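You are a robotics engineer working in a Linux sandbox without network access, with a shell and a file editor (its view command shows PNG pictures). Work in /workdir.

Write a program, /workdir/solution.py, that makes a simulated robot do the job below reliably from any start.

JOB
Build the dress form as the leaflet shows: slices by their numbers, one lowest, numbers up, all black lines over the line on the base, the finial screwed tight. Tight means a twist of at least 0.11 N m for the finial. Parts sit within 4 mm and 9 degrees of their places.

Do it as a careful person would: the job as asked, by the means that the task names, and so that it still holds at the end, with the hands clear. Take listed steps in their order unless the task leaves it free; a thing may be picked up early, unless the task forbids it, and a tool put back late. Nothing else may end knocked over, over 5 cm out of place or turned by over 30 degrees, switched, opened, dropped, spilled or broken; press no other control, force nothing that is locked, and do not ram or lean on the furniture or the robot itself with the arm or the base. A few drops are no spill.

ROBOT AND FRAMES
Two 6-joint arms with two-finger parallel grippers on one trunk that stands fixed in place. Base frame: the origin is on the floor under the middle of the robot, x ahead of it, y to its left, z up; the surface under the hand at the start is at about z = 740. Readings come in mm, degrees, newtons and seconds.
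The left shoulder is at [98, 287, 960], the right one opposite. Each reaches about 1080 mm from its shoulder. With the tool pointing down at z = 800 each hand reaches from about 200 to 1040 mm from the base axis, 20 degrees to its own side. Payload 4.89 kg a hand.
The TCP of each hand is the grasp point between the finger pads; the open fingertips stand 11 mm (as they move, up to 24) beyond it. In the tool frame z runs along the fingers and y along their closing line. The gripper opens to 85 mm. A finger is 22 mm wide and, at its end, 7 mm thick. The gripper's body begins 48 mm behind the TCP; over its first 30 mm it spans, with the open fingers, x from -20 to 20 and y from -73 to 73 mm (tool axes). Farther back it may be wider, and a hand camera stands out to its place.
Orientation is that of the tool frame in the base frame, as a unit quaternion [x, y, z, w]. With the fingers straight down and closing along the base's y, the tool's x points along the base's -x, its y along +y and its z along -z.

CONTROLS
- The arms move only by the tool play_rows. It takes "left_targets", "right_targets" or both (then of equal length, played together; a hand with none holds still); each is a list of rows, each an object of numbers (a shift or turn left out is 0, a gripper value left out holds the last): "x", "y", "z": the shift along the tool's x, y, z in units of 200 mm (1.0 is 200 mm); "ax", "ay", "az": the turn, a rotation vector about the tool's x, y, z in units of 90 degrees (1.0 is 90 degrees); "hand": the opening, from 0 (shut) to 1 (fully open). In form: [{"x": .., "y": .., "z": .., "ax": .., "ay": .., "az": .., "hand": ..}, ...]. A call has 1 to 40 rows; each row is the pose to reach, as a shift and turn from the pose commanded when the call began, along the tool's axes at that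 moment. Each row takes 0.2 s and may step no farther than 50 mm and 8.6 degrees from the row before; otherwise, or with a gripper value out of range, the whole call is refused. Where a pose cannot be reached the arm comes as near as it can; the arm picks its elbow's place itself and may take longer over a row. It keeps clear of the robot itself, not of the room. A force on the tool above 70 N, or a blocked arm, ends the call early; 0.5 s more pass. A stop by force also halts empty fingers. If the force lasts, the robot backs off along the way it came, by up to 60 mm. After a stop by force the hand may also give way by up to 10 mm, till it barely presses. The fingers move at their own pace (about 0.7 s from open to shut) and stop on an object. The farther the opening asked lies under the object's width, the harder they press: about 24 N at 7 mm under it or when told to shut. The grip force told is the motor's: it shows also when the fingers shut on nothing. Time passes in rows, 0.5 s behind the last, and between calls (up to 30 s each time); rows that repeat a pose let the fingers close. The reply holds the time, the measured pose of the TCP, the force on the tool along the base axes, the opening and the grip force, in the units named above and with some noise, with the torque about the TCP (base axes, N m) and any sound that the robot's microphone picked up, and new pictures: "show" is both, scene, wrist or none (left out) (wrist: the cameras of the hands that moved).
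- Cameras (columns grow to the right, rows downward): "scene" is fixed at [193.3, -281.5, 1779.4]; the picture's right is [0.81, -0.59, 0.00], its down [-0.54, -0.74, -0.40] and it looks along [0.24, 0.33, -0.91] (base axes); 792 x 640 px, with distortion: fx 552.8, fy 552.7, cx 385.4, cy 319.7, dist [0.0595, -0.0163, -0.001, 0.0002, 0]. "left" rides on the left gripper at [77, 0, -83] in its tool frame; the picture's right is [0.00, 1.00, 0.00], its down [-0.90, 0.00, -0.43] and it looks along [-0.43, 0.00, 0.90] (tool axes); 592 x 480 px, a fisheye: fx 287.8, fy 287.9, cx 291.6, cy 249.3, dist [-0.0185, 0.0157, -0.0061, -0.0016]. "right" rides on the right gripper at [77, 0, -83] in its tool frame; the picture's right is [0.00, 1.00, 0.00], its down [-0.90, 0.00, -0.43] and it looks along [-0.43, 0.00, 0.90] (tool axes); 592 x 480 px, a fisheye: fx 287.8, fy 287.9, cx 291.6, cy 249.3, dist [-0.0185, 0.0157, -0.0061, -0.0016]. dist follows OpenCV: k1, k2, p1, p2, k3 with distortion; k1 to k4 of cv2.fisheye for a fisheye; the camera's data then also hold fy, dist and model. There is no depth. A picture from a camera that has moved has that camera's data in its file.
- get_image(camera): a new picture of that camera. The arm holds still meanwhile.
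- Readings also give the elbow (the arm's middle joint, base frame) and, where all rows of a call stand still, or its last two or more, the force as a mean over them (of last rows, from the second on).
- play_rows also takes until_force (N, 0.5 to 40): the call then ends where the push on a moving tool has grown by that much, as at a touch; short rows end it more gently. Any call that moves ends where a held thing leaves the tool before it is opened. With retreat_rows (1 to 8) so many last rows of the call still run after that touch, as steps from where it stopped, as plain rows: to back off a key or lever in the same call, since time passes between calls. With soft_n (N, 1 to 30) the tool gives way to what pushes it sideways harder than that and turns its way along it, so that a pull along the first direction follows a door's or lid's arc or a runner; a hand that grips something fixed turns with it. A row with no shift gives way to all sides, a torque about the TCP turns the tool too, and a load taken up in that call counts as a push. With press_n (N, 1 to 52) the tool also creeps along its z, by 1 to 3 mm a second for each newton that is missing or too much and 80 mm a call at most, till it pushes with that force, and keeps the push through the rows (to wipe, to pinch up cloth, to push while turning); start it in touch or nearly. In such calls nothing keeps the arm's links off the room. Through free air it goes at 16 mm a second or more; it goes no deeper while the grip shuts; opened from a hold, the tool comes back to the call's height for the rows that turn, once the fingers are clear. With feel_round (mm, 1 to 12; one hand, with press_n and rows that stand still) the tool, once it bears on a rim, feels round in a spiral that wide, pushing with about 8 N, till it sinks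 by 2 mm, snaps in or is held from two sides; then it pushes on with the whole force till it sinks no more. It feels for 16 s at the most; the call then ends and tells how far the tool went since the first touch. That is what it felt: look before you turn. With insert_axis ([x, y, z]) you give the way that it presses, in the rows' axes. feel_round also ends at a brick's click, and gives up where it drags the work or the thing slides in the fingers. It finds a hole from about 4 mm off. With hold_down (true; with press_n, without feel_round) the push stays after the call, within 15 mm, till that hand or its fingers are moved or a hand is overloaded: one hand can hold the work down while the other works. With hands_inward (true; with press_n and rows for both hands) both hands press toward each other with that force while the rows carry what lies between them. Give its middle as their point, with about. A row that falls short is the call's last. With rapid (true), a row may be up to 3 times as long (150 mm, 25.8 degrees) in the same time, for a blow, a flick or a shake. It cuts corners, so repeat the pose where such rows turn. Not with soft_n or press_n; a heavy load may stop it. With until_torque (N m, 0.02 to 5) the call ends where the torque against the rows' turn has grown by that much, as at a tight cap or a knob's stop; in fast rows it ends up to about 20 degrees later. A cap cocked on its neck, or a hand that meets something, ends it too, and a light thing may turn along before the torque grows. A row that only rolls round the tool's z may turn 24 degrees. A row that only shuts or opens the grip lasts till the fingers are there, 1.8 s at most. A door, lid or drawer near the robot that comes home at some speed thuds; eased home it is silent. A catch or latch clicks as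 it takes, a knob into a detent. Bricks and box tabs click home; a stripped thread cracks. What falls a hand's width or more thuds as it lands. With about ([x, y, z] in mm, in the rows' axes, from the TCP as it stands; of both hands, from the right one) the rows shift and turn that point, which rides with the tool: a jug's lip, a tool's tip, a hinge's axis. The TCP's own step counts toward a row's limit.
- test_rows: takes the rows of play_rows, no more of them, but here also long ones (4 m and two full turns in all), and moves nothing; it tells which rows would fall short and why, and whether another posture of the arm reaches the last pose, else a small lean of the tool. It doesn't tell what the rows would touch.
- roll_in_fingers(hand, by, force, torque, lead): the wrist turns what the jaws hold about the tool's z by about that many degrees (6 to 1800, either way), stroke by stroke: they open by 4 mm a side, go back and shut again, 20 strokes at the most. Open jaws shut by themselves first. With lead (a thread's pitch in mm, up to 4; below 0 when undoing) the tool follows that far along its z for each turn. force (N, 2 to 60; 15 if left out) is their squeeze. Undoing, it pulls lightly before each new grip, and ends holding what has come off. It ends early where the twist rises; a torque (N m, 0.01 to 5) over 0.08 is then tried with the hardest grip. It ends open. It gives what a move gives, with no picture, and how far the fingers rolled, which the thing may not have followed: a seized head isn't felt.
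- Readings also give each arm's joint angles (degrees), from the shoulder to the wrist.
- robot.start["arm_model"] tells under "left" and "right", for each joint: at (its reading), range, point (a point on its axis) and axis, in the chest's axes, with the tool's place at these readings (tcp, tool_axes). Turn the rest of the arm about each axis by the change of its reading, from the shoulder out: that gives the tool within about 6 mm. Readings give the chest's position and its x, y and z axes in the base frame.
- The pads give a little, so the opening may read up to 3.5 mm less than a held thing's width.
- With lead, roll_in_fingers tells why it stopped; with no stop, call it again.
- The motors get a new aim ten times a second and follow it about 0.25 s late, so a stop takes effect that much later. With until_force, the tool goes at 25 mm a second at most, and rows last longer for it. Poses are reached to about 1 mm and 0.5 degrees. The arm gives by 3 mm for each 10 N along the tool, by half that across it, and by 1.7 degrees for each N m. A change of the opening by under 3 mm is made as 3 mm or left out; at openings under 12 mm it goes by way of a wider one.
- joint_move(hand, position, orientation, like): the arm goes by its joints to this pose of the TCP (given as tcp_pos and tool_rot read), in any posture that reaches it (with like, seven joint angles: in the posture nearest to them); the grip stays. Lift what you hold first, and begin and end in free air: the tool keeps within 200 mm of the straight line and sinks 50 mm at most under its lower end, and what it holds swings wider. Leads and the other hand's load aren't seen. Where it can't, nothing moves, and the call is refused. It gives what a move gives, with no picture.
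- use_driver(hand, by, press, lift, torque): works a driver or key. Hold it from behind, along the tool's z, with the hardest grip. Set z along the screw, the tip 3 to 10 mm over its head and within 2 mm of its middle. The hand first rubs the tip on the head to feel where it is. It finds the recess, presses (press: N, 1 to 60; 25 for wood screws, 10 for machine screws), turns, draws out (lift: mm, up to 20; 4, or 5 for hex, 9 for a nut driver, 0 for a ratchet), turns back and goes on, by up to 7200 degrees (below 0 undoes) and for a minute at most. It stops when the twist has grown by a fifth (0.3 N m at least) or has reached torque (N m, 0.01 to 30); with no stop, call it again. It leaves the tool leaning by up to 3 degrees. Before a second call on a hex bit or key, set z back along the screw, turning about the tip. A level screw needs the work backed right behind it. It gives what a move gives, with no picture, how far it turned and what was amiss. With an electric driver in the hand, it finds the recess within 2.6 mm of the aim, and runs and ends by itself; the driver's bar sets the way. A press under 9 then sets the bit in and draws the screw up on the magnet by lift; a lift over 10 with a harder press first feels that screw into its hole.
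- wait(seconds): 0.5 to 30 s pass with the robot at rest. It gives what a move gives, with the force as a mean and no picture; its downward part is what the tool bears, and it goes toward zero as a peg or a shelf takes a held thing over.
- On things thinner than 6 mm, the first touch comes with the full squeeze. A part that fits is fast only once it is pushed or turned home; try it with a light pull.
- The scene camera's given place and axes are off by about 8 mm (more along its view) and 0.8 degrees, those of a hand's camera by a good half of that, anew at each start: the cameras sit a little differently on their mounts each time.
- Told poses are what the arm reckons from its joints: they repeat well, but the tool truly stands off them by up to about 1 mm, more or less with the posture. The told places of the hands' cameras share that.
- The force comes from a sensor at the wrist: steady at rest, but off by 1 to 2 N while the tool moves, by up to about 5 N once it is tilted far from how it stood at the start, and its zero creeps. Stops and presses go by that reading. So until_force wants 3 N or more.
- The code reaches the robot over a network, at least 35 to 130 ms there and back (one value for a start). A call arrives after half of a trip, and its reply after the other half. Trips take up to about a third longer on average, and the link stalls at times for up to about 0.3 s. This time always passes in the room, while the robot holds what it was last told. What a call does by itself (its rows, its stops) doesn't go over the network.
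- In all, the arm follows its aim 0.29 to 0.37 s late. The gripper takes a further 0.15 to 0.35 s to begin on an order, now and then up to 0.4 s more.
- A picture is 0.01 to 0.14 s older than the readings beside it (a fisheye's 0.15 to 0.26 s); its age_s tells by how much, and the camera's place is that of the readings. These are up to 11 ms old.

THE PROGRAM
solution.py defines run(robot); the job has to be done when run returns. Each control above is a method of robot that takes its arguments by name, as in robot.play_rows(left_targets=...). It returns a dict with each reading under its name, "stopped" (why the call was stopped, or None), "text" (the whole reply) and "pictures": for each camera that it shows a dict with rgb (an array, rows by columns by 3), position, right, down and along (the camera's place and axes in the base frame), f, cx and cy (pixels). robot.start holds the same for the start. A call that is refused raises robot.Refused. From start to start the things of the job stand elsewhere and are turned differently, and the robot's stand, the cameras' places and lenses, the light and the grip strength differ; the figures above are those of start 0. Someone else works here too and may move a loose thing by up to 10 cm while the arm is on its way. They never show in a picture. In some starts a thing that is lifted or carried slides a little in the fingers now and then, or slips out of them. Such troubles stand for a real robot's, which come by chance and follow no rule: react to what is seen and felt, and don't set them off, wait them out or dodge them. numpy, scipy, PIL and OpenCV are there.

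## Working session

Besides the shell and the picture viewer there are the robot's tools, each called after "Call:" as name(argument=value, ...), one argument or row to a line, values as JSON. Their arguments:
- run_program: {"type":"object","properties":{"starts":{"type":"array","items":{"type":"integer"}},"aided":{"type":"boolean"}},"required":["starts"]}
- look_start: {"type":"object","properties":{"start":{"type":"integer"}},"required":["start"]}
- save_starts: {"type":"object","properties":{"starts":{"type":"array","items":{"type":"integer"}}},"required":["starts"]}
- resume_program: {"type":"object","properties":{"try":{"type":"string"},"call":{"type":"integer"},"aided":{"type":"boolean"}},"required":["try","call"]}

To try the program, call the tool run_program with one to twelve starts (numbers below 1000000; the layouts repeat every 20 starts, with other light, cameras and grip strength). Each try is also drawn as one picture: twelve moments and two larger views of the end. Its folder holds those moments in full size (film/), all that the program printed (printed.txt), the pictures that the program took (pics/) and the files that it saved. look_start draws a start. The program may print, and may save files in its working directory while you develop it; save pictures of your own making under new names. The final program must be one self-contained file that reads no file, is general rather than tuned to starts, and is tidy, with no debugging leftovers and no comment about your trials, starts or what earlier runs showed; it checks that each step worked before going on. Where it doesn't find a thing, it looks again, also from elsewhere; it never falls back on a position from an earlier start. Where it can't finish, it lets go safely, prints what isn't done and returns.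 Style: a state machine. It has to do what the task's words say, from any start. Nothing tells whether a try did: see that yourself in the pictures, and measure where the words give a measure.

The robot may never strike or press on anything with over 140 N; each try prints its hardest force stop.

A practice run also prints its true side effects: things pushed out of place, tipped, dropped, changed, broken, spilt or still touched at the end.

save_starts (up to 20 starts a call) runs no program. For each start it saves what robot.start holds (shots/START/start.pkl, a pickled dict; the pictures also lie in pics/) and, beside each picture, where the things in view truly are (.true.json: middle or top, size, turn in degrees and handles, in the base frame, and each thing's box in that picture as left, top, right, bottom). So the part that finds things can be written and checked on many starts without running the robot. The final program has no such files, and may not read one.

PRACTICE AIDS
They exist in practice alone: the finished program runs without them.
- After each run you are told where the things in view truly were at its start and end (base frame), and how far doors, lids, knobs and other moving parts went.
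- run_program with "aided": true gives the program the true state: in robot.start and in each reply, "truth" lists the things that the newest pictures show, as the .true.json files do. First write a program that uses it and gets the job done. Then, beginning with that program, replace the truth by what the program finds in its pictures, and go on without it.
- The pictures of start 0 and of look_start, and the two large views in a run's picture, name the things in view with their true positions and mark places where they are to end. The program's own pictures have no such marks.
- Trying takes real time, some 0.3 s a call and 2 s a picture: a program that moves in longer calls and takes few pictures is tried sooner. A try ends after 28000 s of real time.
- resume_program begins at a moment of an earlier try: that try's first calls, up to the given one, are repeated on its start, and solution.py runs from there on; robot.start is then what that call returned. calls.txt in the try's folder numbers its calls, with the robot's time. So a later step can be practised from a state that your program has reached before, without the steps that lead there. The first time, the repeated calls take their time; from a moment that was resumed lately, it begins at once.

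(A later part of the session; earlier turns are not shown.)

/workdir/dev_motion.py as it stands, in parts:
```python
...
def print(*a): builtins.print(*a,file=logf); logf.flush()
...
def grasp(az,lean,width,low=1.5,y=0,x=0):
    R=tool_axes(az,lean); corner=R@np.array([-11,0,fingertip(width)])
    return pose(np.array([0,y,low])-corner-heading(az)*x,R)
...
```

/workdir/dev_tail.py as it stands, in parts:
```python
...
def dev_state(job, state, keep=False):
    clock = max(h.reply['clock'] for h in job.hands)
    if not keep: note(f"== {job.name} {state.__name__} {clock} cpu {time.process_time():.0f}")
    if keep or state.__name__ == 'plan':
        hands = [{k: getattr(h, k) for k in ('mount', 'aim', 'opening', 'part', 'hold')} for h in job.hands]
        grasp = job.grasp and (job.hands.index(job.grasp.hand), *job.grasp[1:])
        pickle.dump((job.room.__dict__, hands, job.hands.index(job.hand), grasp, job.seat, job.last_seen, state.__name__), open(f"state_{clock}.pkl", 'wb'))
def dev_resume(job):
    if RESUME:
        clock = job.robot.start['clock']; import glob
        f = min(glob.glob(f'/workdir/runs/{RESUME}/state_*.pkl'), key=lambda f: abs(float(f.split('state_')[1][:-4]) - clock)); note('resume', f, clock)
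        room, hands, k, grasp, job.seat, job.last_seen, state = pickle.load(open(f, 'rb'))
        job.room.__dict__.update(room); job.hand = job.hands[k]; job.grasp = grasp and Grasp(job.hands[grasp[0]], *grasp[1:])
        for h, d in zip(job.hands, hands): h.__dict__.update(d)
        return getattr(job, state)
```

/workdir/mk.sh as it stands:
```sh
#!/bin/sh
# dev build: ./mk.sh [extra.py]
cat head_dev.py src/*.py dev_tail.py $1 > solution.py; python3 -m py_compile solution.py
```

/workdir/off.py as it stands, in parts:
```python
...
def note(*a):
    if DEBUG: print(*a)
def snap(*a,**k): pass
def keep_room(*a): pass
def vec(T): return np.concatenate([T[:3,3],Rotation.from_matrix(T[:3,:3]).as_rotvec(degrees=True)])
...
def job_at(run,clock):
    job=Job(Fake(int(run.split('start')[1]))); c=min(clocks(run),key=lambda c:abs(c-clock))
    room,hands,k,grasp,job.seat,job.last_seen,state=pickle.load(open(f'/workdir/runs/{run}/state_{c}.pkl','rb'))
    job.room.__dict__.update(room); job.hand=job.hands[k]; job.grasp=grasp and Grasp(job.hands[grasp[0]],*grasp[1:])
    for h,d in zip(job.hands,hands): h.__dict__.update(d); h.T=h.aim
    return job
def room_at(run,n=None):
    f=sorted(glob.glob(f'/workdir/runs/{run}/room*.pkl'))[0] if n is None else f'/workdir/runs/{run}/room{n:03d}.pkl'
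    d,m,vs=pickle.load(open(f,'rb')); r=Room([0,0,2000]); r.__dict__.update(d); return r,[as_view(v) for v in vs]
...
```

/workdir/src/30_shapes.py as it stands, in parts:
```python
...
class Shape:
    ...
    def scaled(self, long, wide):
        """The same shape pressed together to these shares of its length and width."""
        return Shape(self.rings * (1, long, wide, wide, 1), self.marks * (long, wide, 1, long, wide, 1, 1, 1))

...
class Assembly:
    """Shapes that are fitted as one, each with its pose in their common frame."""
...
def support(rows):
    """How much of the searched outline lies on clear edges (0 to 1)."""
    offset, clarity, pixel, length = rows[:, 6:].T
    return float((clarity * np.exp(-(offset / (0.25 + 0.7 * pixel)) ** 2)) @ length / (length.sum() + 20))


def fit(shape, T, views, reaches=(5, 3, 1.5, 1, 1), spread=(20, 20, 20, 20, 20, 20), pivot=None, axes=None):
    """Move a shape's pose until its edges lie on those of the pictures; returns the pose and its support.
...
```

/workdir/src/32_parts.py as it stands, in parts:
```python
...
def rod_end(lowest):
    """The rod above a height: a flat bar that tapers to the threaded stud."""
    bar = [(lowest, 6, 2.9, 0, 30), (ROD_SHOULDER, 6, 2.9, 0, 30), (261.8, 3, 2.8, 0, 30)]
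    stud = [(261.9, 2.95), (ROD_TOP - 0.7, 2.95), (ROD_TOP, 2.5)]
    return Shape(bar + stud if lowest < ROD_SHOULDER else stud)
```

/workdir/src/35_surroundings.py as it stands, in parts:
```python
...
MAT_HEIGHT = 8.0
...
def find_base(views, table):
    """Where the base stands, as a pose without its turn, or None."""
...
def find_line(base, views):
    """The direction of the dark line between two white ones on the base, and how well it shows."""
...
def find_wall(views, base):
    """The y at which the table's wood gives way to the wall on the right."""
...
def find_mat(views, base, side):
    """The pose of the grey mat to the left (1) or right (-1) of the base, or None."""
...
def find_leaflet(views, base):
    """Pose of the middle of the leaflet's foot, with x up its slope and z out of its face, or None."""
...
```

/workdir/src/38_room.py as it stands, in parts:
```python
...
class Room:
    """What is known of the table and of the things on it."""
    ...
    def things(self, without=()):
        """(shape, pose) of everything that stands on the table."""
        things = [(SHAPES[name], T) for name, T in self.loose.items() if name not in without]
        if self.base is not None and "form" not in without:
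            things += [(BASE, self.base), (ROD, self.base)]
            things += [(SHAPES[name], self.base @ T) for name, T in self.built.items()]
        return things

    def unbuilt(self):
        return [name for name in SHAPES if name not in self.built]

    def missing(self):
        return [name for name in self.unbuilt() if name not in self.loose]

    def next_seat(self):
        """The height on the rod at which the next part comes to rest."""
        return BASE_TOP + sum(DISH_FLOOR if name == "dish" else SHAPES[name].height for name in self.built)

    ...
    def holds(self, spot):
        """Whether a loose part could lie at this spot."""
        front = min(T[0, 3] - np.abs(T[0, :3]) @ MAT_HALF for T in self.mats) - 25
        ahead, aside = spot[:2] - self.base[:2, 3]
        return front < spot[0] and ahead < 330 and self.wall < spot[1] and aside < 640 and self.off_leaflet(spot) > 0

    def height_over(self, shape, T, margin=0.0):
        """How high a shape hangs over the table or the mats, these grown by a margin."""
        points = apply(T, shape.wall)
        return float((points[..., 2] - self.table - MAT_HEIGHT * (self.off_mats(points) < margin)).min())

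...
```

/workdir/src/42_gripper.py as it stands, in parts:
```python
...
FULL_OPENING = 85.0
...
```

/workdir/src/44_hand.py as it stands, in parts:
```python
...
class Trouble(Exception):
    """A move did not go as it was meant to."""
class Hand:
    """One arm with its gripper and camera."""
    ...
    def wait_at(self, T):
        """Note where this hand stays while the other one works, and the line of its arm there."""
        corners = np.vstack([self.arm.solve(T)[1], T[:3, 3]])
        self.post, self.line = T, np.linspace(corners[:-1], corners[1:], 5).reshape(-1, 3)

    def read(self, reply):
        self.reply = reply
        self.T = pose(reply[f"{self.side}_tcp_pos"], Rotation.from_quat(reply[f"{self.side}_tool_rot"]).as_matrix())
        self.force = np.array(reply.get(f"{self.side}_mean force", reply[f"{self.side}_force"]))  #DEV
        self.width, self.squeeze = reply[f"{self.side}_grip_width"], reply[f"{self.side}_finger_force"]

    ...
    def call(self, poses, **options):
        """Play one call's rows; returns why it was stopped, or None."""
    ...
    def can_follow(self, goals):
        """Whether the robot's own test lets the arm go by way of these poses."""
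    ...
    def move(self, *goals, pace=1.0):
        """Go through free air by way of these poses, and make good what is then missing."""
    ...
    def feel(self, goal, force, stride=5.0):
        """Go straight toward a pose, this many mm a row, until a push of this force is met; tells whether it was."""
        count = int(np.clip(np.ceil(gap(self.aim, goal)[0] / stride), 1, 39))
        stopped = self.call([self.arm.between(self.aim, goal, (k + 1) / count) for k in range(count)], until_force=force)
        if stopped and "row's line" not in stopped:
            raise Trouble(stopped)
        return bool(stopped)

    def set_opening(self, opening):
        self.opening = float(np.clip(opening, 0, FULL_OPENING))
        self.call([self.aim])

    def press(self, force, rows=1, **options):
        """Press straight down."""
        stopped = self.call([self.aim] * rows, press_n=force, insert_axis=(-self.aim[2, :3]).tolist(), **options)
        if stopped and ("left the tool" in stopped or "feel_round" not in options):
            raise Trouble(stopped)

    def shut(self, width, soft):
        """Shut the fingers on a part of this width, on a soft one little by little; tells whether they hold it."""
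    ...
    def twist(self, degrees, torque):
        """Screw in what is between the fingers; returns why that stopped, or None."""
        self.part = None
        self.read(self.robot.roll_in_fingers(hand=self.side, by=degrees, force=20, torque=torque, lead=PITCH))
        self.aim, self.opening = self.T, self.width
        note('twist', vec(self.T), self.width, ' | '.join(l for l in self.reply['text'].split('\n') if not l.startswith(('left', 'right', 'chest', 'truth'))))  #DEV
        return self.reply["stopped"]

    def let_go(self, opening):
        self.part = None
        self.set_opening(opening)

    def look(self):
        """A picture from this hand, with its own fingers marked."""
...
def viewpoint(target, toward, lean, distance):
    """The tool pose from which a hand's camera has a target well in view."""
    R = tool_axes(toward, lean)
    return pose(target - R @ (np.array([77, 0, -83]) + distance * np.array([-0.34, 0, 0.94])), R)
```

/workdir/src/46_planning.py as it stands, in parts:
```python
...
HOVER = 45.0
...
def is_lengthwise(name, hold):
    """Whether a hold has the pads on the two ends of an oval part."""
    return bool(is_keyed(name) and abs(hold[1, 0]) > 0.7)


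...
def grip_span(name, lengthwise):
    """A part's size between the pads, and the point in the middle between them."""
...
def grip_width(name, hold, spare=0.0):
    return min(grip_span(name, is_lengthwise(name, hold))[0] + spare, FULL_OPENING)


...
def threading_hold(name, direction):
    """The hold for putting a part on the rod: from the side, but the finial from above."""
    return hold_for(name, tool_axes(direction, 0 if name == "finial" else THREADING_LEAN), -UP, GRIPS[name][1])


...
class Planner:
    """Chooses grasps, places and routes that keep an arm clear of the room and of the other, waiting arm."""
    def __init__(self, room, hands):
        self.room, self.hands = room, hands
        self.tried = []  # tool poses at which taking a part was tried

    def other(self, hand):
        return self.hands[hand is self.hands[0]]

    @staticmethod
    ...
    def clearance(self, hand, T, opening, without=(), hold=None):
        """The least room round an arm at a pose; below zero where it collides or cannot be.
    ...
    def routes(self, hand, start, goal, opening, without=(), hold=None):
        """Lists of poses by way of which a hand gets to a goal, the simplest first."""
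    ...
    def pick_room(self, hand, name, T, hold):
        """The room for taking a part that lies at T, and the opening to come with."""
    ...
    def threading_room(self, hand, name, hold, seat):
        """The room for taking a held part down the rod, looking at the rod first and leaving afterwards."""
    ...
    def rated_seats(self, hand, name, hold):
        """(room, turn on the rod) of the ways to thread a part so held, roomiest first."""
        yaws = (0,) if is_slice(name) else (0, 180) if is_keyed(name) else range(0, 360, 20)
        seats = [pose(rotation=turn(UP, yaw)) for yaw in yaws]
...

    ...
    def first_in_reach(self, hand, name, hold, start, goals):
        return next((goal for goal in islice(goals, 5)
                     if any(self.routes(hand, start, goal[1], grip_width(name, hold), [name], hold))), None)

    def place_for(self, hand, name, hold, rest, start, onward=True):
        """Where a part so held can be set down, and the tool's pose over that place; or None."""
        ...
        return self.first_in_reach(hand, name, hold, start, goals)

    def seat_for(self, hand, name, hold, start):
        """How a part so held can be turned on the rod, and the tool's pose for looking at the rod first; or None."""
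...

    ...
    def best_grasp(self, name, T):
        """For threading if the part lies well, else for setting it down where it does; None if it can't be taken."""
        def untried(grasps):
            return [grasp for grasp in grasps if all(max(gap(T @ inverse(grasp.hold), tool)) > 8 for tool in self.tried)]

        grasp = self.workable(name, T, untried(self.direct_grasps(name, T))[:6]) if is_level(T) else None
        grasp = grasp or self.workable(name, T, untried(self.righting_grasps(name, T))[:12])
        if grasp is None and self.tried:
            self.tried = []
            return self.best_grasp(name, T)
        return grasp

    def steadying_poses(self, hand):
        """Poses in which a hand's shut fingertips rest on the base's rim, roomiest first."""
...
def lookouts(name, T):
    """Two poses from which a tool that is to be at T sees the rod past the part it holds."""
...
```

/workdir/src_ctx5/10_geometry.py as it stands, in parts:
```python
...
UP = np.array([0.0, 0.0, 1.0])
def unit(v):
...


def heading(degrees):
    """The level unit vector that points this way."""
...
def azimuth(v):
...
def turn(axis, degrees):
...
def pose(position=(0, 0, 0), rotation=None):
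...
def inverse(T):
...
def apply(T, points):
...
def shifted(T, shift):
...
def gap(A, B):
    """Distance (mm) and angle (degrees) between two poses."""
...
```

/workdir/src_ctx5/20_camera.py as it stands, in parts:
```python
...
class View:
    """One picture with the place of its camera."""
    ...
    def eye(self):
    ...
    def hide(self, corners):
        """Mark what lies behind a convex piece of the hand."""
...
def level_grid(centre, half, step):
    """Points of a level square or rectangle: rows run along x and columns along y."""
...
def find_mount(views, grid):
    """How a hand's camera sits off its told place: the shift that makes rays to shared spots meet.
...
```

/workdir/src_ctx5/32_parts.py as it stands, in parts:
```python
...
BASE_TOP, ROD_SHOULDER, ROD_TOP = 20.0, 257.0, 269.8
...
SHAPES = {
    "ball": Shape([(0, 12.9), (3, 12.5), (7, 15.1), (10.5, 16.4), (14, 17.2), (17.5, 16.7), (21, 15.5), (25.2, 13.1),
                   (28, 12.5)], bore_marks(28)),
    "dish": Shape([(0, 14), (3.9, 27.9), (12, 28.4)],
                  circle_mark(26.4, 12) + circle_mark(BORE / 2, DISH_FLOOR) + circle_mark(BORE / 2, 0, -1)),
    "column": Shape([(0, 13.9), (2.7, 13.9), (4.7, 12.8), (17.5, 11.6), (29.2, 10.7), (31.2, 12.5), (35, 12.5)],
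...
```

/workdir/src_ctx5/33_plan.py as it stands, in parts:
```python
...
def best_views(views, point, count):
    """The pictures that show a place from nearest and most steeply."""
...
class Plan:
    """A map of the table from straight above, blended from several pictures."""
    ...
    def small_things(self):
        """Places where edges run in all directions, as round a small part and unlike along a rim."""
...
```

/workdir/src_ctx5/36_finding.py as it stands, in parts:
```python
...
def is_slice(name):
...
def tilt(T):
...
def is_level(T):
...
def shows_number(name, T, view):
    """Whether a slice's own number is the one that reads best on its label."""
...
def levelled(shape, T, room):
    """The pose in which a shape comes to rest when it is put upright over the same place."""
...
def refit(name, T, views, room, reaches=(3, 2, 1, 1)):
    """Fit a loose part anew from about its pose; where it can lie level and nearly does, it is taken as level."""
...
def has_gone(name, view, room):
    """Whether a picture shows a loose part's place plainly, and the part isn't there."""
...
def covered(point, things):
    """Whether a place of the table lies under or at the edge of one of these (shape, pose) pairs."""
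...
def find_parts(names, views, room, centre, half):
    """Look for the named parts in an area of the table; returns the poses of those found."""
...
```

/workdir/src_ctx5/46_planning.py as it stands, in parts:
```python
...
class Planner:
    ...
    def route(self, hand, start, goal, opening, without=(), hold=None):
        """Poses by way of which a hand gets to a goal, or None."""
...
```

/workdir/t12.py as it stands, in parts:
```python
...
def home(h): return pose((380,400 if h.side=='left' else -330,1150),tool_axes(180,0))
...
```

```bash
cd /workdir && cat > src/60_job.py <<'E'
# ----------------------------------------------------------------------------- the job

SURVEY = [  # for the left hand: a spot measured from the base, the tool's direction and lean, the distance
    ((110, 130), 180, 0, 380), ((90, 310), 180, 10, 280), ((-20, 330), 230, 20, 270), ((-130, 330), 270, 5, 270),
    ((-130, 170), 240, 25, 270), ((-40, 220), 170, 25, 270), ((20, 190), 115, 15, 330), ((180, 60), 150, 0, 400)]
STEEP_VIEWS = [(180, 0), (120, 25), (240, 25), (60, 25), (300, 25), (90, 5), (270, 5), (0, 25), (180, 25)]
SLANT_VIEWS = [(toward, 72) for toward in (90, 30, 270, 330, 130, 230, 0)]
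TIGHT = 0.17  # N m, with a margin over what the job asks for
PATIENCE = 12  # how often a state may be entered for one part


def best(fits):
    """The (pose, support) pair with the most support."""
    return max(fits, key=lambda result: result[1])


class Job:
    """The state machine: each state is a method that returns the next one."""

    def __init__(self, robot):
        self.robot = robot
        self.hands = [Hand(robot, side) for side in ("left", "right")]
        self.room = Room(robot.start["pictures"]["scene"]["position"])
        self.planner = Planner(self.room, self.hands)
        self.hand = self.hands[0]  # the hand that is at work on the part
        self.holder = None  # the hand that holds the base down
        self.grasp = self.seat = None  # how the part is taken, and how it is to be turned on the rod
        self.origin = None  # the tool's pose over the place from which the part was taken
        self.tight = False
        self.views, self.last_seen, self.visits = [], {}, Counter()

    @property
    def name(self):
        """The part whose turn it is."""
        return next(iter(self.room.unbuilt()), None)

    def run(self):
        state = self.start
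        state = dev_resume(self) or state  #DEV
        while state:
            self.visits[self.name, state] += 1
            if self.turn_of(state) > PATIENCE:
                state = self.give_up
            dev_state(self, state)  #DEV
            try:
                if self.holder and state not in (self.align, self.engage, self.tighten, self.release):
                    self.free_base()
                state = state()
            except (Trouble, self.robot.Refused, ValueError) as trouble:
                note('TROUBLE', trouble, '' if isinstance(trouble, Trouble) else __import__('traceback').format_exc())  #DEV
                state = self.recover

    def turn_of(self, state):
        return self.visits[self.name, state]

    # ---- getting about

    def ways(self, hand, goal, opening):
        """Clear routes for a hand: straight ones, then one by way of its home."""
        outfit = (hand.width, [hand.part], hand.hold) if hand.part else (opening,)
        yield from islice(self.planner.routes(hand, hand.aim, goal, *outfit), 5)
        out, on = (next(self.planner.routes(hand, A, B, *outfit), None)
                   for A, B in ((hand.aim, hand.home), (hand.home, goal)))
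        if out and on:
            yield out + on

    def go(self, hand, goal, opening=FULL_OPENING):
        """Take a hand to a pose, with the other one at its post; tells whether there was a clear route."""
        for way in self.ways(hand, goal, max(opening, hand.opening)):
            self.park(self.planner.other(hand))
            if hand.can_follow(way):
                hand.opening = hand.opening if hand.part else opening
                hand.move(*way)
                return True
        return False

    def park(self, hand):
        if hand is not self.holder and gap(hand.aim, hand.home)[0] > 5:
            way = next(filter(hand.can_follow, self.ways(hand, hand.home, hand.opening)), None)
            if way is None:
                raise Trouble("no clear way home")
            hand.move(*way)

    def free_base(self):
        """Take the hand that holds the base down away, round the other one."""
        holder, self.holder = self.holder, None
        holder.wait_at(holder.home)
        self.hand.wait_at(self.hand.aim)
        try:
            holder.move(shifted(holder.aim, HOVER * UP))
            self.park(holder)
        finally:
            self.hand.wait_at(self.hand.home)

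    def look_from(self, hand, T):
        """A list with one picture from this pose, or an empty one if the hand can't get there."""
        return [hand.look()] if self.planner.clearance(hand, T, FULL_OPENING) > 15 and self.go(hand, T) else []

    def look_around(self, spot, distance, count, directions=STEEP_VIEWS):
        """Pictures of a spot from several sides, taken with an empty hand."""
        views = []
        for hand in sorted(self.hands, key=lambda hand: np.linalg.norm(hand.aim[:3, 3] - spot)):
            for toward, lean in directions:
                if len(views) < count and not hand.part:
                    views += self.look_from(hand, viewpoint(spot, toward, lean, distance))
        return views

    def sweep(self, hand, shift):
        """Pictures of a hand's half of the table, each from as near its viewpoint as the room allows."""
        views, side = [], -hand.arm.mirror[1]
        for (x, y), toward, lean, distance in SURVEY:
            spot, toward = self.room.base[:3, 3] + (x + shift, side * (y + shift), 0), side * (toward + shift)
            ways = ((toward, lean, distance), (toward, 0, distance), (180, 0, distance), (180, 0, distance + 80))
            views += next(filter(None, (self.look_from(hand, viewpoint(spot, *way)) for way in ways)), [])
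        return views

    def place_base(self, views):
        """Note where the base stands and how it is turned; tells whether the pictures show both."""
        base = find_base(views, self.room.table) if views else None
        if base is None:
            return False
        line, contrast = find_line(base, best_views(views, base[:3, 3], 8))
        self.room.base = pose(base[:3, 3], turn(UP, line + 90) if contrast > 0.08 else self.room.base[:3, :3])
        note('base', vec(self.room.base), round(contrast, 2))  #DEV
        return contrast > 0.08

    def forget(self, name):
        if name in self.room.loose:
            self.last_seen[name] = self.room.loose.pop(name)[:3, 3]

    # ---- states: getting to know the table

    def start(self):
        for hand in self.hands:
            hand.move(shifted(hand.aim, max(0, 1120 - hand.aim[2, 3]) * UP), hand.home)
        return self.find_room

    def find_room(self):
        """From high up, find the base and the wall."""
        room, ahead = self.room, 60 * ((self.turn_of(self.find_room) - 1) % 5)
        for hand in self.hands:
            self.park(hand)
        overview, views = View(self.robot.get_image(camera="scene")["pictures"]["scene"]), []
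        for hand in self.hands:
            if ahead:
                self.go(hand, shifted(hand.home, (ahead, 0, -80)))
            views.append(hand.look())
        room.base = find_base(views + [overview], room.table)
        if room.base is None:
            return self.find_room
        room.wall = find_wall(views, room.base)
        note('base', room.base[:3, 3], 'wall', room.wall)  #DEV
        return self.survey

    def survey(self):
        """Look over the table with both hands: calibrate their cameras and find everything on it."""
        room, self.views = self.room, []
        for hand in self.hands:
            views = self.sweep(hand, 15.0 * ((self.turn_of(self.survey) - 1) % 4))
            grid = level_grid(room.base[:3, 3] + (0, -220 * hand.arm.mirror[1], MAT_HEIGHT), (270, 330), 1.0)
            hand.mount, agreeing = find_mount(views, grid)
            note('mount', hand.side, len(views), vec(hand.mount), agreeing)  #DEV
            if agreeing < 60:
                return self.find_room
            for view in views:
                view.T = view.told @ hand.mount
            self.views += views
        if not self.place_base(self.views):
            return self.find_room
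        mats, room.leaflet = [find_mat(self.views, room.base, side) for side in (1, -1)], find_leaflet(self.views, room.base)
        if any(T is None for T in mats + [room.leaflet]):
            return self.survey
        room.mats = mats
        note('mats', *[vec(m) for m in room.mats], 'leaflet', vec(room.leaflet))  #DEV
        room.loose = find_parts(room.unbuilt(), self.views, room, room.base[:3, 3], (280, 560))
        note('missing', room.missing()); keep_room(self)  #DEV
        return self.search if room.missing() else self.plan

    def search(self):
        """Look for the parts whose places aren't known: round where they were, then all over the table."""
        room = self.room

        def look_near(spot, distance, half):
            views = self.look_around(np.append(spot[:2], room.table + MAT_HEIGHT), distance, 3)
            if views:
                room.loose.update(find_parts(room.missing(), views, room, spot, half))
                self.views = views + self.views[:30]

        for name in room.missing():
            if name in self.last_seen and name not in room.loose:
                look_near(self.last_seen.pop(name), 270, 170)
        if room.missing():
            shift = 15.0 * (self.turn_of(self.search) % 4 - 1)
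            self.views = [view for hand in self.hands for view in self.sweep(hand, shift)]
            room.loose = find_parts(room.unbuilt(), self.views, room, room.base[:3, 3], (300, 600))
        if self.name not in room.loose:
            spots = Plan(self.views, room.base[:3, 3] + 15 * UP, (300, 600)).small_things()
            for spot in [spot for spot in spots if room.holds(spot) and not covered(spot, room.things())][:6]:
                if self.name not in room.loose:
                    look_near(spot, 190, 70)
        note('still missing', room.missing()); keep_room(self)  #DEV
        return self.plan if self.name in room.loose else self.inspect

    # ---- states: taking a part

    def plan(self):
        """Choose a hand and a grasp for the part whose turn it is."""
        if self.name not in self.room.loose:
            return self.search
        self.grasp = self.planner.best_grasp(self.name, self.room.loose[self.name])
        if self.grasp is None:
            note('NO GRASP', vec(self.room.loose[self.name]))  #DEV
            self.forget(self.name)
            return self.search
        self.hand = self.grasp.hand
        g, T = self.grasp, self.room.loose[self.name]; note('grasp', g.hand.side, vec(T), 'tool az', round(azimuth((T @ inverse(g.hold))[:, 0])), 'lean', round(180 - tilt(T @ inverse(g.hold))), 'direct' if g.rest is None else f'restage {tilt(g.rest):.0f}', round(g.opening), 'LENGTHWISE' * is_lengthwise(self.name, g.hold))  #DEV
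        return self.approach

    def approach(self):
        """Hover over the part and see that it and its neighbours still lie as they did."""
        name, hand, room = self.name, self.hand, self.room
        shape, before = SHAPES[name], room.loose[name]
        self.planner.failed.append(before @ inverse(self.grasp.hold))
        if not self.go(hand, shifted(self.planner.failed[-1], HOVER * UP), self.grasp.opening):
            self.park(hand)
            return self.plan
        self.planner.failed.pop()
        view = hand.look()
        T, quality = refit(name, before, [view], room, (6, 3, 2, 1, 1))
        if not is_level(T) and gap(T @ pose(shape.middle), before @ pose(shape.middle))[0] < 3:
            T = refit(name, T, [view] * 2 + best_views(self.views, T[:3, 3], 3), room, (2, 1, 1))[0]
        note('seen', vec(inverse(before) @ T), round(quality, 2), is_level(T)); snap(name + ' pre', view, [(shape, T)], T)  #DEV
        moved = [other for other in room.loose if other != name and has_gone(other, view, room)]
        if quality < 0.25 or (is_slice(name) and tilt(T) < 60 and not shows_number(name, T, view)):
            moved.append(name)
        else:
            room.loose[name] = T
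        for other in moved:
            note('moved', other)  #DEV
            self.forget(other)
        if moved:
            return self.search
        suits = is_level(T) if self.grasp.rest is None else gap(T, before)[1] < 12
        return self.grip if suits and self.planner.pick_room(hand, name, T, self.grasp.hold)[0] > 1 else self.plan

    def grip(self):
        """Come down round the part, take it and lift it."""
        name, hand, hold = self.name, self.hand, self.grasp.hold
        tool = self.room.loose[name] @ inverse(hold)
        self.origin = shifted(tool, HOVER * UP)
        self.planner.failed.append(tool)
        if max(gap(hand.aim, self.origin)) > 2.5:
            hand.move(self.origin)
        self.forget(name)
        if hand.feel(tool, 4) or not hand.shut(grip_width(name, hold), is_slice(name)):
            hand.set_opening(self.grasp.opening)
            hand.move(self.origin)
            return self.search
        self.planner.failed.pop()
        hand.part, hand.hold = name, hold
        hand.move(self.origin)
        return self.align if self.grasp.rest is None else self.set_down

    def see_hold(self, view):
        """Find the held part in a picture and note how it sits between the fingers; tells whether it is there."""
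        hand, name = self.hand, self.name
        shape, T, lengthwise = SHAPES[name], hand.T @ hand.hold, is_lengthwise(name, hand.hold)
        width, pivot = grip_span(name, lengthwise)
        if is_slice(name):
            share = np.clip(hand.width / (width + 0.3), 0.8, 1)
            shape = shape.scaled(share, 1) if lengthwise else shape.scaled(1, share)
        axes = np.column_stack([np.cross(hand.T[:3, 1], T[:3, 2]), hand.T[:3, 1], T[:3, 2]])
        seen, quality = fit(shape, T, [view], (3, 2, 1, 1), (2, 1, 0.3, 0.1, 0.15, 1.5), pivot, axes)
        loose = (6, 1, 1, 0.3, 0.3, 8) if name in ("neck", "cap") else (6, 1, 1, 3, 12, 8)
        slid, better = best(fit(shape, shifted(T, axes @ slip), [view], (6, 4, 2, 1, 1), loose, pivot, axes)
                            for slip in ((0, 0, 0), (-6, 0, 0), (6, 0, 0), (0, 0, -6)))
        tight_quality = quality  #DEV
        if better > quality + 0.09:
            seen, quality = slid, better
        note('hold', vec(inverse(pose(T[:3, 3], axes)) @ seen @ pose(rotation=T[:3, :3].T @ axes)), round(quality, 2), round(tight_quality, 2)); snap(name + ' held', view, [(shape, seen)], seen)  #DEV
        if quality > 0.2:
            hand.hold = inverse(hand.T) @ seen
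        return quality > 0.2

    def set_down(self):
        """Put the held part on a free spot, or else where it was, to take it anew from there."""
        name, hand, room = self.name, self.hand, self.room
        shape, rest = SHAPES[name], np.eye(3) if self.grasp.rest is None else self.grasp.rest
        goals = (self.planner.place_for(hand, name, hold, rest, hand.aim, onward)
                 for hold, onward in ((hand.hold, True), (self.grasp.hold, True), (self.grasp.hold, False)))
        if not (any(self.go(hand, goal[1]) for goal in goals if goal) or self.go(hand, self.origin)):
            raise Trouble("no place for the part")
        self.see_hold(hand.look())
        hand.move(shifted(hand.aim, (15 - room.height_over(shape, hand.aim @ hand.hold)) * UP))
        hand.feel(shifted(hand.aim, (-2 - room.height_over(shape, hand.aim @ hand.hold)) * UP), 3, 1.5)
        T = hand.T @ hand.hold
        hand.let_go(grip_width(name, hand.hold, 16))
        room.loose[name] = levelled(shape, T, room)
        if tilt(T) > 25:
            self.forget(name)
        hand.move(shifted(hand.aim, (HOVER + shape.radius * (tilt(T) > 30)) * UP))
        return self.plan

    # ---- states: putting a part on the rod

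    def on_rod(self, height):
        """The tool pose at which the held part is on the rod's line at this height."""
        return self.room.base @ pose(height * UP) @ self.seat @ inverse(self.hand.hold)

    def height(self):
        """How high the held part's lower end is over the table."""
        return (inverse(self.room.base) @ self.hand.T @ self.hand.hold)[2, 3]

    def at_height(self, height):
        return shifted(self.hand.aim, (height - self.height()) * UP)

    def see_rod(self, views):
        """Find the rod's end in two pictures and correct the base's place by it; tells whether it is there."""
        room = self.room
        members = [(rod_end(max(225, room.next_seat() + 2)), np.eye(4))]
        members += [(SHAPES[top], T) for top, T in list(room.built.items())[-1:] if room.next_seat() > 235]
        ahead = unit((room.base[:3, 3] - (views[0].eye + views[1].eye) / 2) * (1, 1, 0))
        fits = [fit(Assembly(members), shifted(room.base, shift * ahead), views, (4, 2, 1, 1),
                    (3, 3, 0.01, 0.001, 0.001, 0.01), ROD_TOP * UP) for shift in (0, -2.5, 2.5)]
        base, quality = best(fits)
        note('rod', *[(np.array([ahead, np.cross(UP, ahead)]) @ (f[0] - room.base)[:3, 3], round(f[1], 2)) for f in fits]); [snap(self.name + ' rod', v, [(Assembly(members), base)], base @ pose(260 * UP)) for v in views]  #DEV
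        if quality > 0.2:
            room.base = pose((*base[:2, 3], room.table), room.base[:3, :3])
        return quality > 0.2

    def wants_holder(self):
        return self.name == "finial" and not self.holder and self.turn_of(self.steady) < PATIENCE / 2

    def align(self):
        """Beside the rod's end, see where it and the held part are."""
        name, hand = self.name, self.hand
        if self.wants_holder():
            return self.steady
        goal = self.planner.seat_for(hand, name, hand.hold, hand.aim)
        if goal is None or not self.go(hand, goal[1]):
            self.planner.failed += [goal[1]] if goal else []
            return self.set_down
        self.seat, views, tools = goal[0], [hand.look()], [hand.T]
        hand.move(lookouts(name, self.on_rod(ROD_TOP + 10))[1])
        views.append(hand.look())
        if not self.see_hold(views[1]) or tilt(hand.T @ hand.hold) > 4:
            return self.set_down
        for view, tool in zip(views, tools + [hand.T]):
            view.hide(apply(tool @ hand.hold, SHAPES[name].wall.reshape(-1, 3)))
        if not self.see_rod(views):
            return self.find_form
        if self.planner.threading_room(hand, name, hand.hold, self.seat) < 3:
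            return self.set_down
        hand.move(self.on_rod(ROD_TOP + 10), self.on_rod(ROD_TOP + 3), pace=0.5)
        note('rel', vec(inverse(self.seat) @ inverse(self.room.base) @ hand.T @ hand.hold))  #DEV
        return self.engage if name == "finial" else self.thread

    def find_form(self):
        """The form isn't where it was: find its base anew with an empty hand."""
        self.hand.move(shifted(self.hand.aim, 70 * UP))
        for distance in (560, 380):
            self.place_base(self.look_around(self.room.base[:3, 3], distance, 4))
        return self.align if self.hand.part else self.inspect

    def thread(self):
        """Bring the part's hole over the stud and down past the rod's shoulder."""
        hand, past = self.hand, max(self.room.next_seat() + 4, ROD_SHOULDER - 18)
        for height, force, stride in ((ROD_TOP - 4, 3, 1), (past, 6, 2)):
            if self.height() > height + 1 and hand.feel(self.at_height(height), force, stride):
                note('BLOCKED at', round(self.height(), 1))  #DEV
                hand.press(5, feel_round=3)
                note('felt to', vec(inverse(self.seat) @ inverse(self.room.base) @ hand.T @ hand.hold))  #DEV
                if self.height() > height + (2 if height == past else -1):
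                    hand.move(self.at_height(ROD_TOP + 10), pace=0.3)
                    return self.align if self.turn_of(self.thread) % 2 else self.set_down
        return self.lower

    def lower(self):
        """Guide the part down the rod until it sits."""
        hand, seat = self.hand, self.room.next_seat()
        for _ in range(3):
            if self.height() > seat + 14 and hand.feel(self.at_height(seat + 10), 7):
                note('CAUGHT at', round(self.height(), 1))  #DEV
                hand.press(5, feel_round=3)
        hand.feel(self.at_height(seat - 2), 4, 1.5)
        note('seated at', round(self.height() - seat, 1))  #DEV
        if self.height() > seat + 14:
            hand.move(self.at_height(ROD_TOP + 10), pace=0.3)
            return self.set_down
        return self.release

    def is_seated(self, views):
        """Whether the pictures show the part on top of those before it; if so, it is noted as built."""
        name, room = self.name, self.room
        place = pose(room.next_seat() * UP) @ (np.eye(4) if self.seat is None or is_slice(name) else self.seat)

        def seen(part, T):
            return best(fit(SHAPES[part], shifted(room.base @ T, shift), views, (3, 2, 1, 1), (2, 2, 0.3, 0.3, 0.3, 2))
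                        for shift in [0] + [2.5 * heading(toward) for toward in range(0, 360, 90)])

        T, quality = seen(name, place)
        beneath = [seen(top, P)[1] for top, P in list(room.built.items())[-1:]
                   if SHAPES[top].radius < 1.5 * SHAPES[name].radius]
        note('built', vec(inverse(room.base @ place) @ T), round(quality, 2), np.array(beneath)); snap(name + ' built', views[0], [(SHAPES[name], T)], T)  #DEV
        if quality < max(beneath + [0.26 if is_slice(name) else 0.32]):
            return False
        room.base = shifted(room.base, 0.6 * (T - room.base)[:3, 3] * (1, 1, 0))
        room.built[name], self.seat = place, None
        return True

    def release(self):
        """Let go, draw back, and see that the part sits where it belongs."""
        hand = self.hand
        hand.let_go(grip_width(self.name, self.grasp.hold, 14))
        hand.move(hand.aim @ pose(-70 * UP))
        return self.plan if self.name != "finial" and self.is_seated([hand.look()]) else self.inspect

    def inspect(self):
        """Look from several sides whether the part is on the rod."""
        if self.name == "finial":
            return self.check_finial
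        views = self.look_around(apply(self.room.base, self.room.next_seat() * UP), 300, 3)
        if views and self.is_seated(views):
            return self.plan
        self.last_seen.setdefault(self.name, self.room.base[:3, 3])
        return self.search

    # ---- states: the finial

    def steady(self):
        """Hold the base down with the free hand, so that it doesn't turn with the finial."""
        holder = self.planner.other(self.hand)
        for T in self.planner.steadying_poses(holder)[:8]:
            if self.go(holder, shifted(T, HOVER * UP), 0):
                self.holder = holder
                holder.wait_at(T)
                holder.set_opening(0)
                touched = holder.feel(shifted(T, 8 * UP), 5) or holder.feel(shifted(T, -5 * UP), 4, 1.5)
                note('holder', azimuth(T[:, 0]), 180 - tilt(T), touched, (holder.T - T)[:3, 3])  #DEV
                if not touched or gap(holder.T, T)[0] > 6:
                    return self.find_form
                holder.press(15, 5, hold_down=True)
                break
        return self.align if self.hand.part else self.tighten

    def twist(self):
        """Turn the finial on by two turns at most, and tell the next state."""
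        stopped = self.hand.twist(720, TIGHT)
        self.tight = bool(stopped) and "torque" in stopped
        return self.release if stopped else self.tighten

    def engage(self):
        """Set the finial on the stud and start its thread."""
        if self.hand.feel(self.at_height(ROD_TOP - 6), 3, 1):
            note('finial at', self.height())  #DEV
            return self.twist()
        self.hand.move(self.at_height(ROD_TOP + 10), pace=0.3)
        return self.align

    def tighten(self):
        """Set the open hand round the finial anew, on the rod's line, and turn on."""
        hand, room = self.hand, self.room
        if self.wants_holder():
            return self.steady
        there = np.linalg.norm((hand.aim - room.base)[:2, 3]) < 15
        hold = threading_hold("finial", azimuth(hand.aim[:, 0]) if there else 180)
        tool = pose(apply(room.base, (room.next_seat() + 4) * UP)) @ inverse(hold)
        if not (there or self.go(hand, shifted(tool, HOVER * UP), grip_width("finial", hold, 14))):
            raise Trouble("no way to the finial")
        snap('screw', hand.look(), [(SHAPES['finial'], pose(apply(room.base, (room.next_seat() + 4) * UP)))], pose(apply(room.base, (room.next_seat() + 14) * UP)))  #DEV
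        hand.move(tool, pace=0.5)
        return self.twist()

    def check_finial(self):
        """See from the side that the finial is on the stud and has come down on the cap."""
        room, shape = self.room, SHAPES["finial"]
        seat = room.base @ pose(room.next_seat() * UP)
        views = self.look_around(apply(seat, shape.middle), 200, 2, SLANT_VIEWS)
        T, quality = best(fit(shape, shifted(seat, rise * UP), views, (4, 3, 2, 1, 1), (2, 2, 3, 0.3, 0.3, 0.01))
                          for rise in (0, 4, 8))
        note('finial seen', vec(inverse(seat) @ T), round(quality, 2), self.tight); [snap('finial built', v, [(shape, T)], T) for v in views]  #DEV
        if quality < 0.25:
            self.last_seen.setdefault("finial", room.base[:3, 3])
            return self.search
        room.base = shifted(room.base, (T - seat)[:3, 3] * (1, 1, 0))
        if not self.tight or T[2, 3] > seat[2, 3] + 3.5:
            return self.tighten
        room.built["finial"] = pose(room.next_seat() * UP)
        return self.finish

    # ---- states: the end, and trouble

    def recover(self):
        """After a move that went wrong: get clear, and go on from what is now in the hand."""
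        hand, room = self.hand, self.room
        hand.call([hand.aim] * 2)
        if not room.mats:
            return self.start
        off_rod = np.linalg.norm((hand.T - room.base)[:2, 3])
        if hand.part and hand.squeeze > 0.8:
            on_rod = np.linalg.norm((hand.T @ hand.hold - room.base)[:2, 3]) < 10
            hand.move(shifted(hand.aim, max(20, (ROD_TOP + 15 - self.height()) * on_rod) * UP), pace=0.3)
            return self.set_down
        if hand.part:
            self.last_seen[hand.part] = hand.T[:3, 3]
        if hand.part or hand.squeeze > 0.8:
            hand.let_go(max(hand.width + 14, grip_width(self.name, self.grasp.hold, 14)))
        for each in self.hands:
            backs = [T for T in (each.aim @ pose(-70 * UP), shifted(each.aim, 70 * UP))
                     if gap(each.aim, each.home)[0] > 5 and self.planner.clearance(each, T, each.opening) > 0]
            if backs:
                each.move(backs[0], pace=0.5)
        if self.name is None:
            return self.finish
        return self.inspect if off_rod < 110 and self.name not in room.loose else self.plan

    def finish(self):
        for hand in self.hands:
            self.park(hand)
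        print("The dress form is built.")

    def give_up(self):
        """Put down what is held, clear the hands and tell what is left to do."""
        for step in [self.set_down] * bool(self.hand.part) + [partial(self.park, hand) for hand in self.hands]:
            with suppress(Trouble, self.robot.Refused, ValueError):
                step()
        print("Not done:", ", ".join(self.room.unbuilt()) or "taking the hands back")


def run(robot):
    Job(robot).run()


E
python3 - <<'E'
def sub(p, a, b, n=1):
    s=open(p).read(); assert s.count(a)==n,(p,a,s.count(a)); open(p,'w').write(s.replace(a,b))
p='/workdir/src/46_planning.py'
sub(p,'''        self.tried = []  # tool poses at which taking a part was tried

    def other(self, hand):
        return self.hands[hand is self.hands[0]]
''','''        self.failed = []  # tool poses that turned out not to work

    def other(self, hand):
        return self.hands[hand is self.hands[0]]

    def is_untried(self, T):
        return all(max(gap(T, tool)) > 8 for tool in self.failed)
''')
sub(p,'''        return next((goal for goal in islice(goals, 5)
                     if any(''','''        return next((goal for goal in islice(goals, 5) if self.is_untried(goal[1])
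                     and any(''')
sub(p,'if all(max(gap(T @ inverse(grasp.hold), tool)) > 8 for tool in self.tried)]','if self.is_untried(T @ inverse(grasp.hold))]')
sub(p,'''self.tried:
            self.tried = []''','''self.failed:
            self.failed = []''')
p='/workdir/src/44_hand.py'
sub(p,'''        """Note where this hand stays while the other one works, and the line of its arm there."""''','''        """Note the line of this arm at the pose where it stays while the other one works."""''')
sub(p,'self.post, self.line = T, np.linspace','self.line = np.linspace')
sub(p,'''        self.part = None
        self.read(self.robot.roll_in_fingers(hand=self.side, by=degrees, force=20, torque=torque, lead=PITCH))
        self.aim, self.opening = self.T, self.width''','''        self.read(self.robot.roll_in_fingers(hand=self.side, by=degrees, force=20, torque=torque, lead=PITCH))
        self.aim, self.opening, self.part = self.T, self.width, None''')
p='/workdir/dev_tail.py'
sub(p,"if keep or state.__name__ == 'plan':","if keep or state.__name__ in ('plan', 'steady'):")
sub(p,"job.grasp = grasp and","job.origin = job.hand.home; job.grasp = grasp and")
E
cat > t37.py <<'E'
from off import *
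import off
for run,clock,name in (('011_start5',738.6,'slice 7'),):
    job=job_at(run,clock); t=time.time(); g=job.planner.best_grasp(name,job.room.loose[name]); print(g and (g.hand.side,g.opening,is_lengthwise(name,g.hold),180-tilt(job.room.loose[name]@inverse(g.hold))),time.time()-t)
for f in sorted(glob.glob('runs/011*/room001.pkl')):
    run=f.split('/')[1]; job=job_at(run,0); room=job.room; room.mats=[find_mat(room_at(run,1)[1],room.base,s) for s in (1,-1)]
    out=[]; t=time.time()
    for name in list(SHAPES):
        if name not in room.loose: out.append('?'); room.built[name]=pose(room.next_seat()*UP); continue
        for h in job.hands: h.aim=h.home
        g=job.planner.best_grasp(name,room.loose[name])
        out.append('NONE:'+name if g is None else g.hand.side[0]+('' if g.rest is None else '*')+'L'*is_lengthwise(name,g.hold))
        if name=='finial':
            for h in job.hands:
                ps=job.planner.steadying_poses(h); out.append(f'[{len(ps)} '+' '.join(f'{azimuth(T[:,0]):.0f}/{180-tilt(T):.0f}/{len(next(job.planner.routes(h,h.home,shifted(T,45*UP),85),[]))}' for T in ps[:2])+']')
                h.wait_at(ps[0]); o=job.planner.other(h); out.append(str(len(job.planner.rated_seats(o,'finial',threading_hold('finial',0))))); h.wait_at(h.home)
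        del room.loose[name]; room.built[name]=pose(room.next_seat()*UP)
    print(run,room.base[:2,3].round(),' '.join(out),round(time.time()-t))
E
./mk.sh; python3 t37.py
```

```text
Still running in the background as job /tmp/bash_jobs.1000/0f763c4767b4 (pid 4686).
```

```bash
J=/tmp/bash_jobs.1000/0f763c4767b4; cat $J/rc 2>/dev/null; tail -c 5000 $J/stdout; echo ---; tail -c 2000 $J/stderr; ps aux | grep t37 | head; cd /workdir; cat t37.py; wc -l src/*.py
```

```text
---
agent     4826  0.0  0.0   4320  2688 ?        S    21:22   0:00 grep t37
from off import *
import off
for run,clock,name in (('011_start5',738.6,'slice 7'),):
    job=job_at(run,clock); t=time.time(); g=job.planner.best_grasp(name,job.room.loose[name]); print(g and (g.hand.side,g.opening,is_lengthwise(name,g.hold),180-tilt(job.room.loose[name]@inverse(g.hold))),time.time()-t)
for f in sorted(glob.glob('runs/011*/room001.pkl')):
    run=f.split('/')[1]; job=job_at(run,0); room=job.room; room.mats=[find_mat(room_at(run,1)[1],room.base,s) for s in (1,-1)]
    out=[]; t=time.time()
    for name in list(SHAPES):
        if name not in room.loose: out.append('?'); room.built[name]=pose(room.next_seat()*UP); continue
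        for h in job.hands: h.aim=h.home
        g=job.planner.best_grasp(name,room.loose[name])
        out.append('NONE:'+name if g is None else g.hand.side[0]+('' if g.rest is None else '*')+'L'*is_lengthwise(name,g.hold))
        if name=='finial':
            for h in job.hands:
                ps=job.planner.steadying_poses(h); out.append(f'[{len(ps)} '+' '.join(f'{azimuth(T[:,0]):.0f}/{180-tilt(T):.0f}/{len(next(job.planner.routes(h,h.home,shifted(T,45*UP),85),[]))}' for T in ps[:2])+']')
                h.wait_at(ps[0]); o=job.planner.other(h); out.append(str(len(job.planner.rated_seats(o,'finial',threading_hold('finial',0))))); h.wait_at(h.home)
        del room.loose[name]; room.built[name]=pose(room.next_seat()*UP)
    print(run,room.base[:2,3].round(),' '.join(out),round(time.time()-t))
    78 src/10_geometry.py
   144 src/20_camera.py
   151 src/30_shapes.py
    58 src/32_parts.py
    95 src/33_plan.py
   110 src/35_surroundings.py
   187 src/36_finding.py
    83 src/38_room.py
    69 src/40_kinematics.py
    33 src/42_gripper.py
   156 src/44_hand.py
   311 src/46_planning.py
   533 src/60_job.py
  2008 total
```

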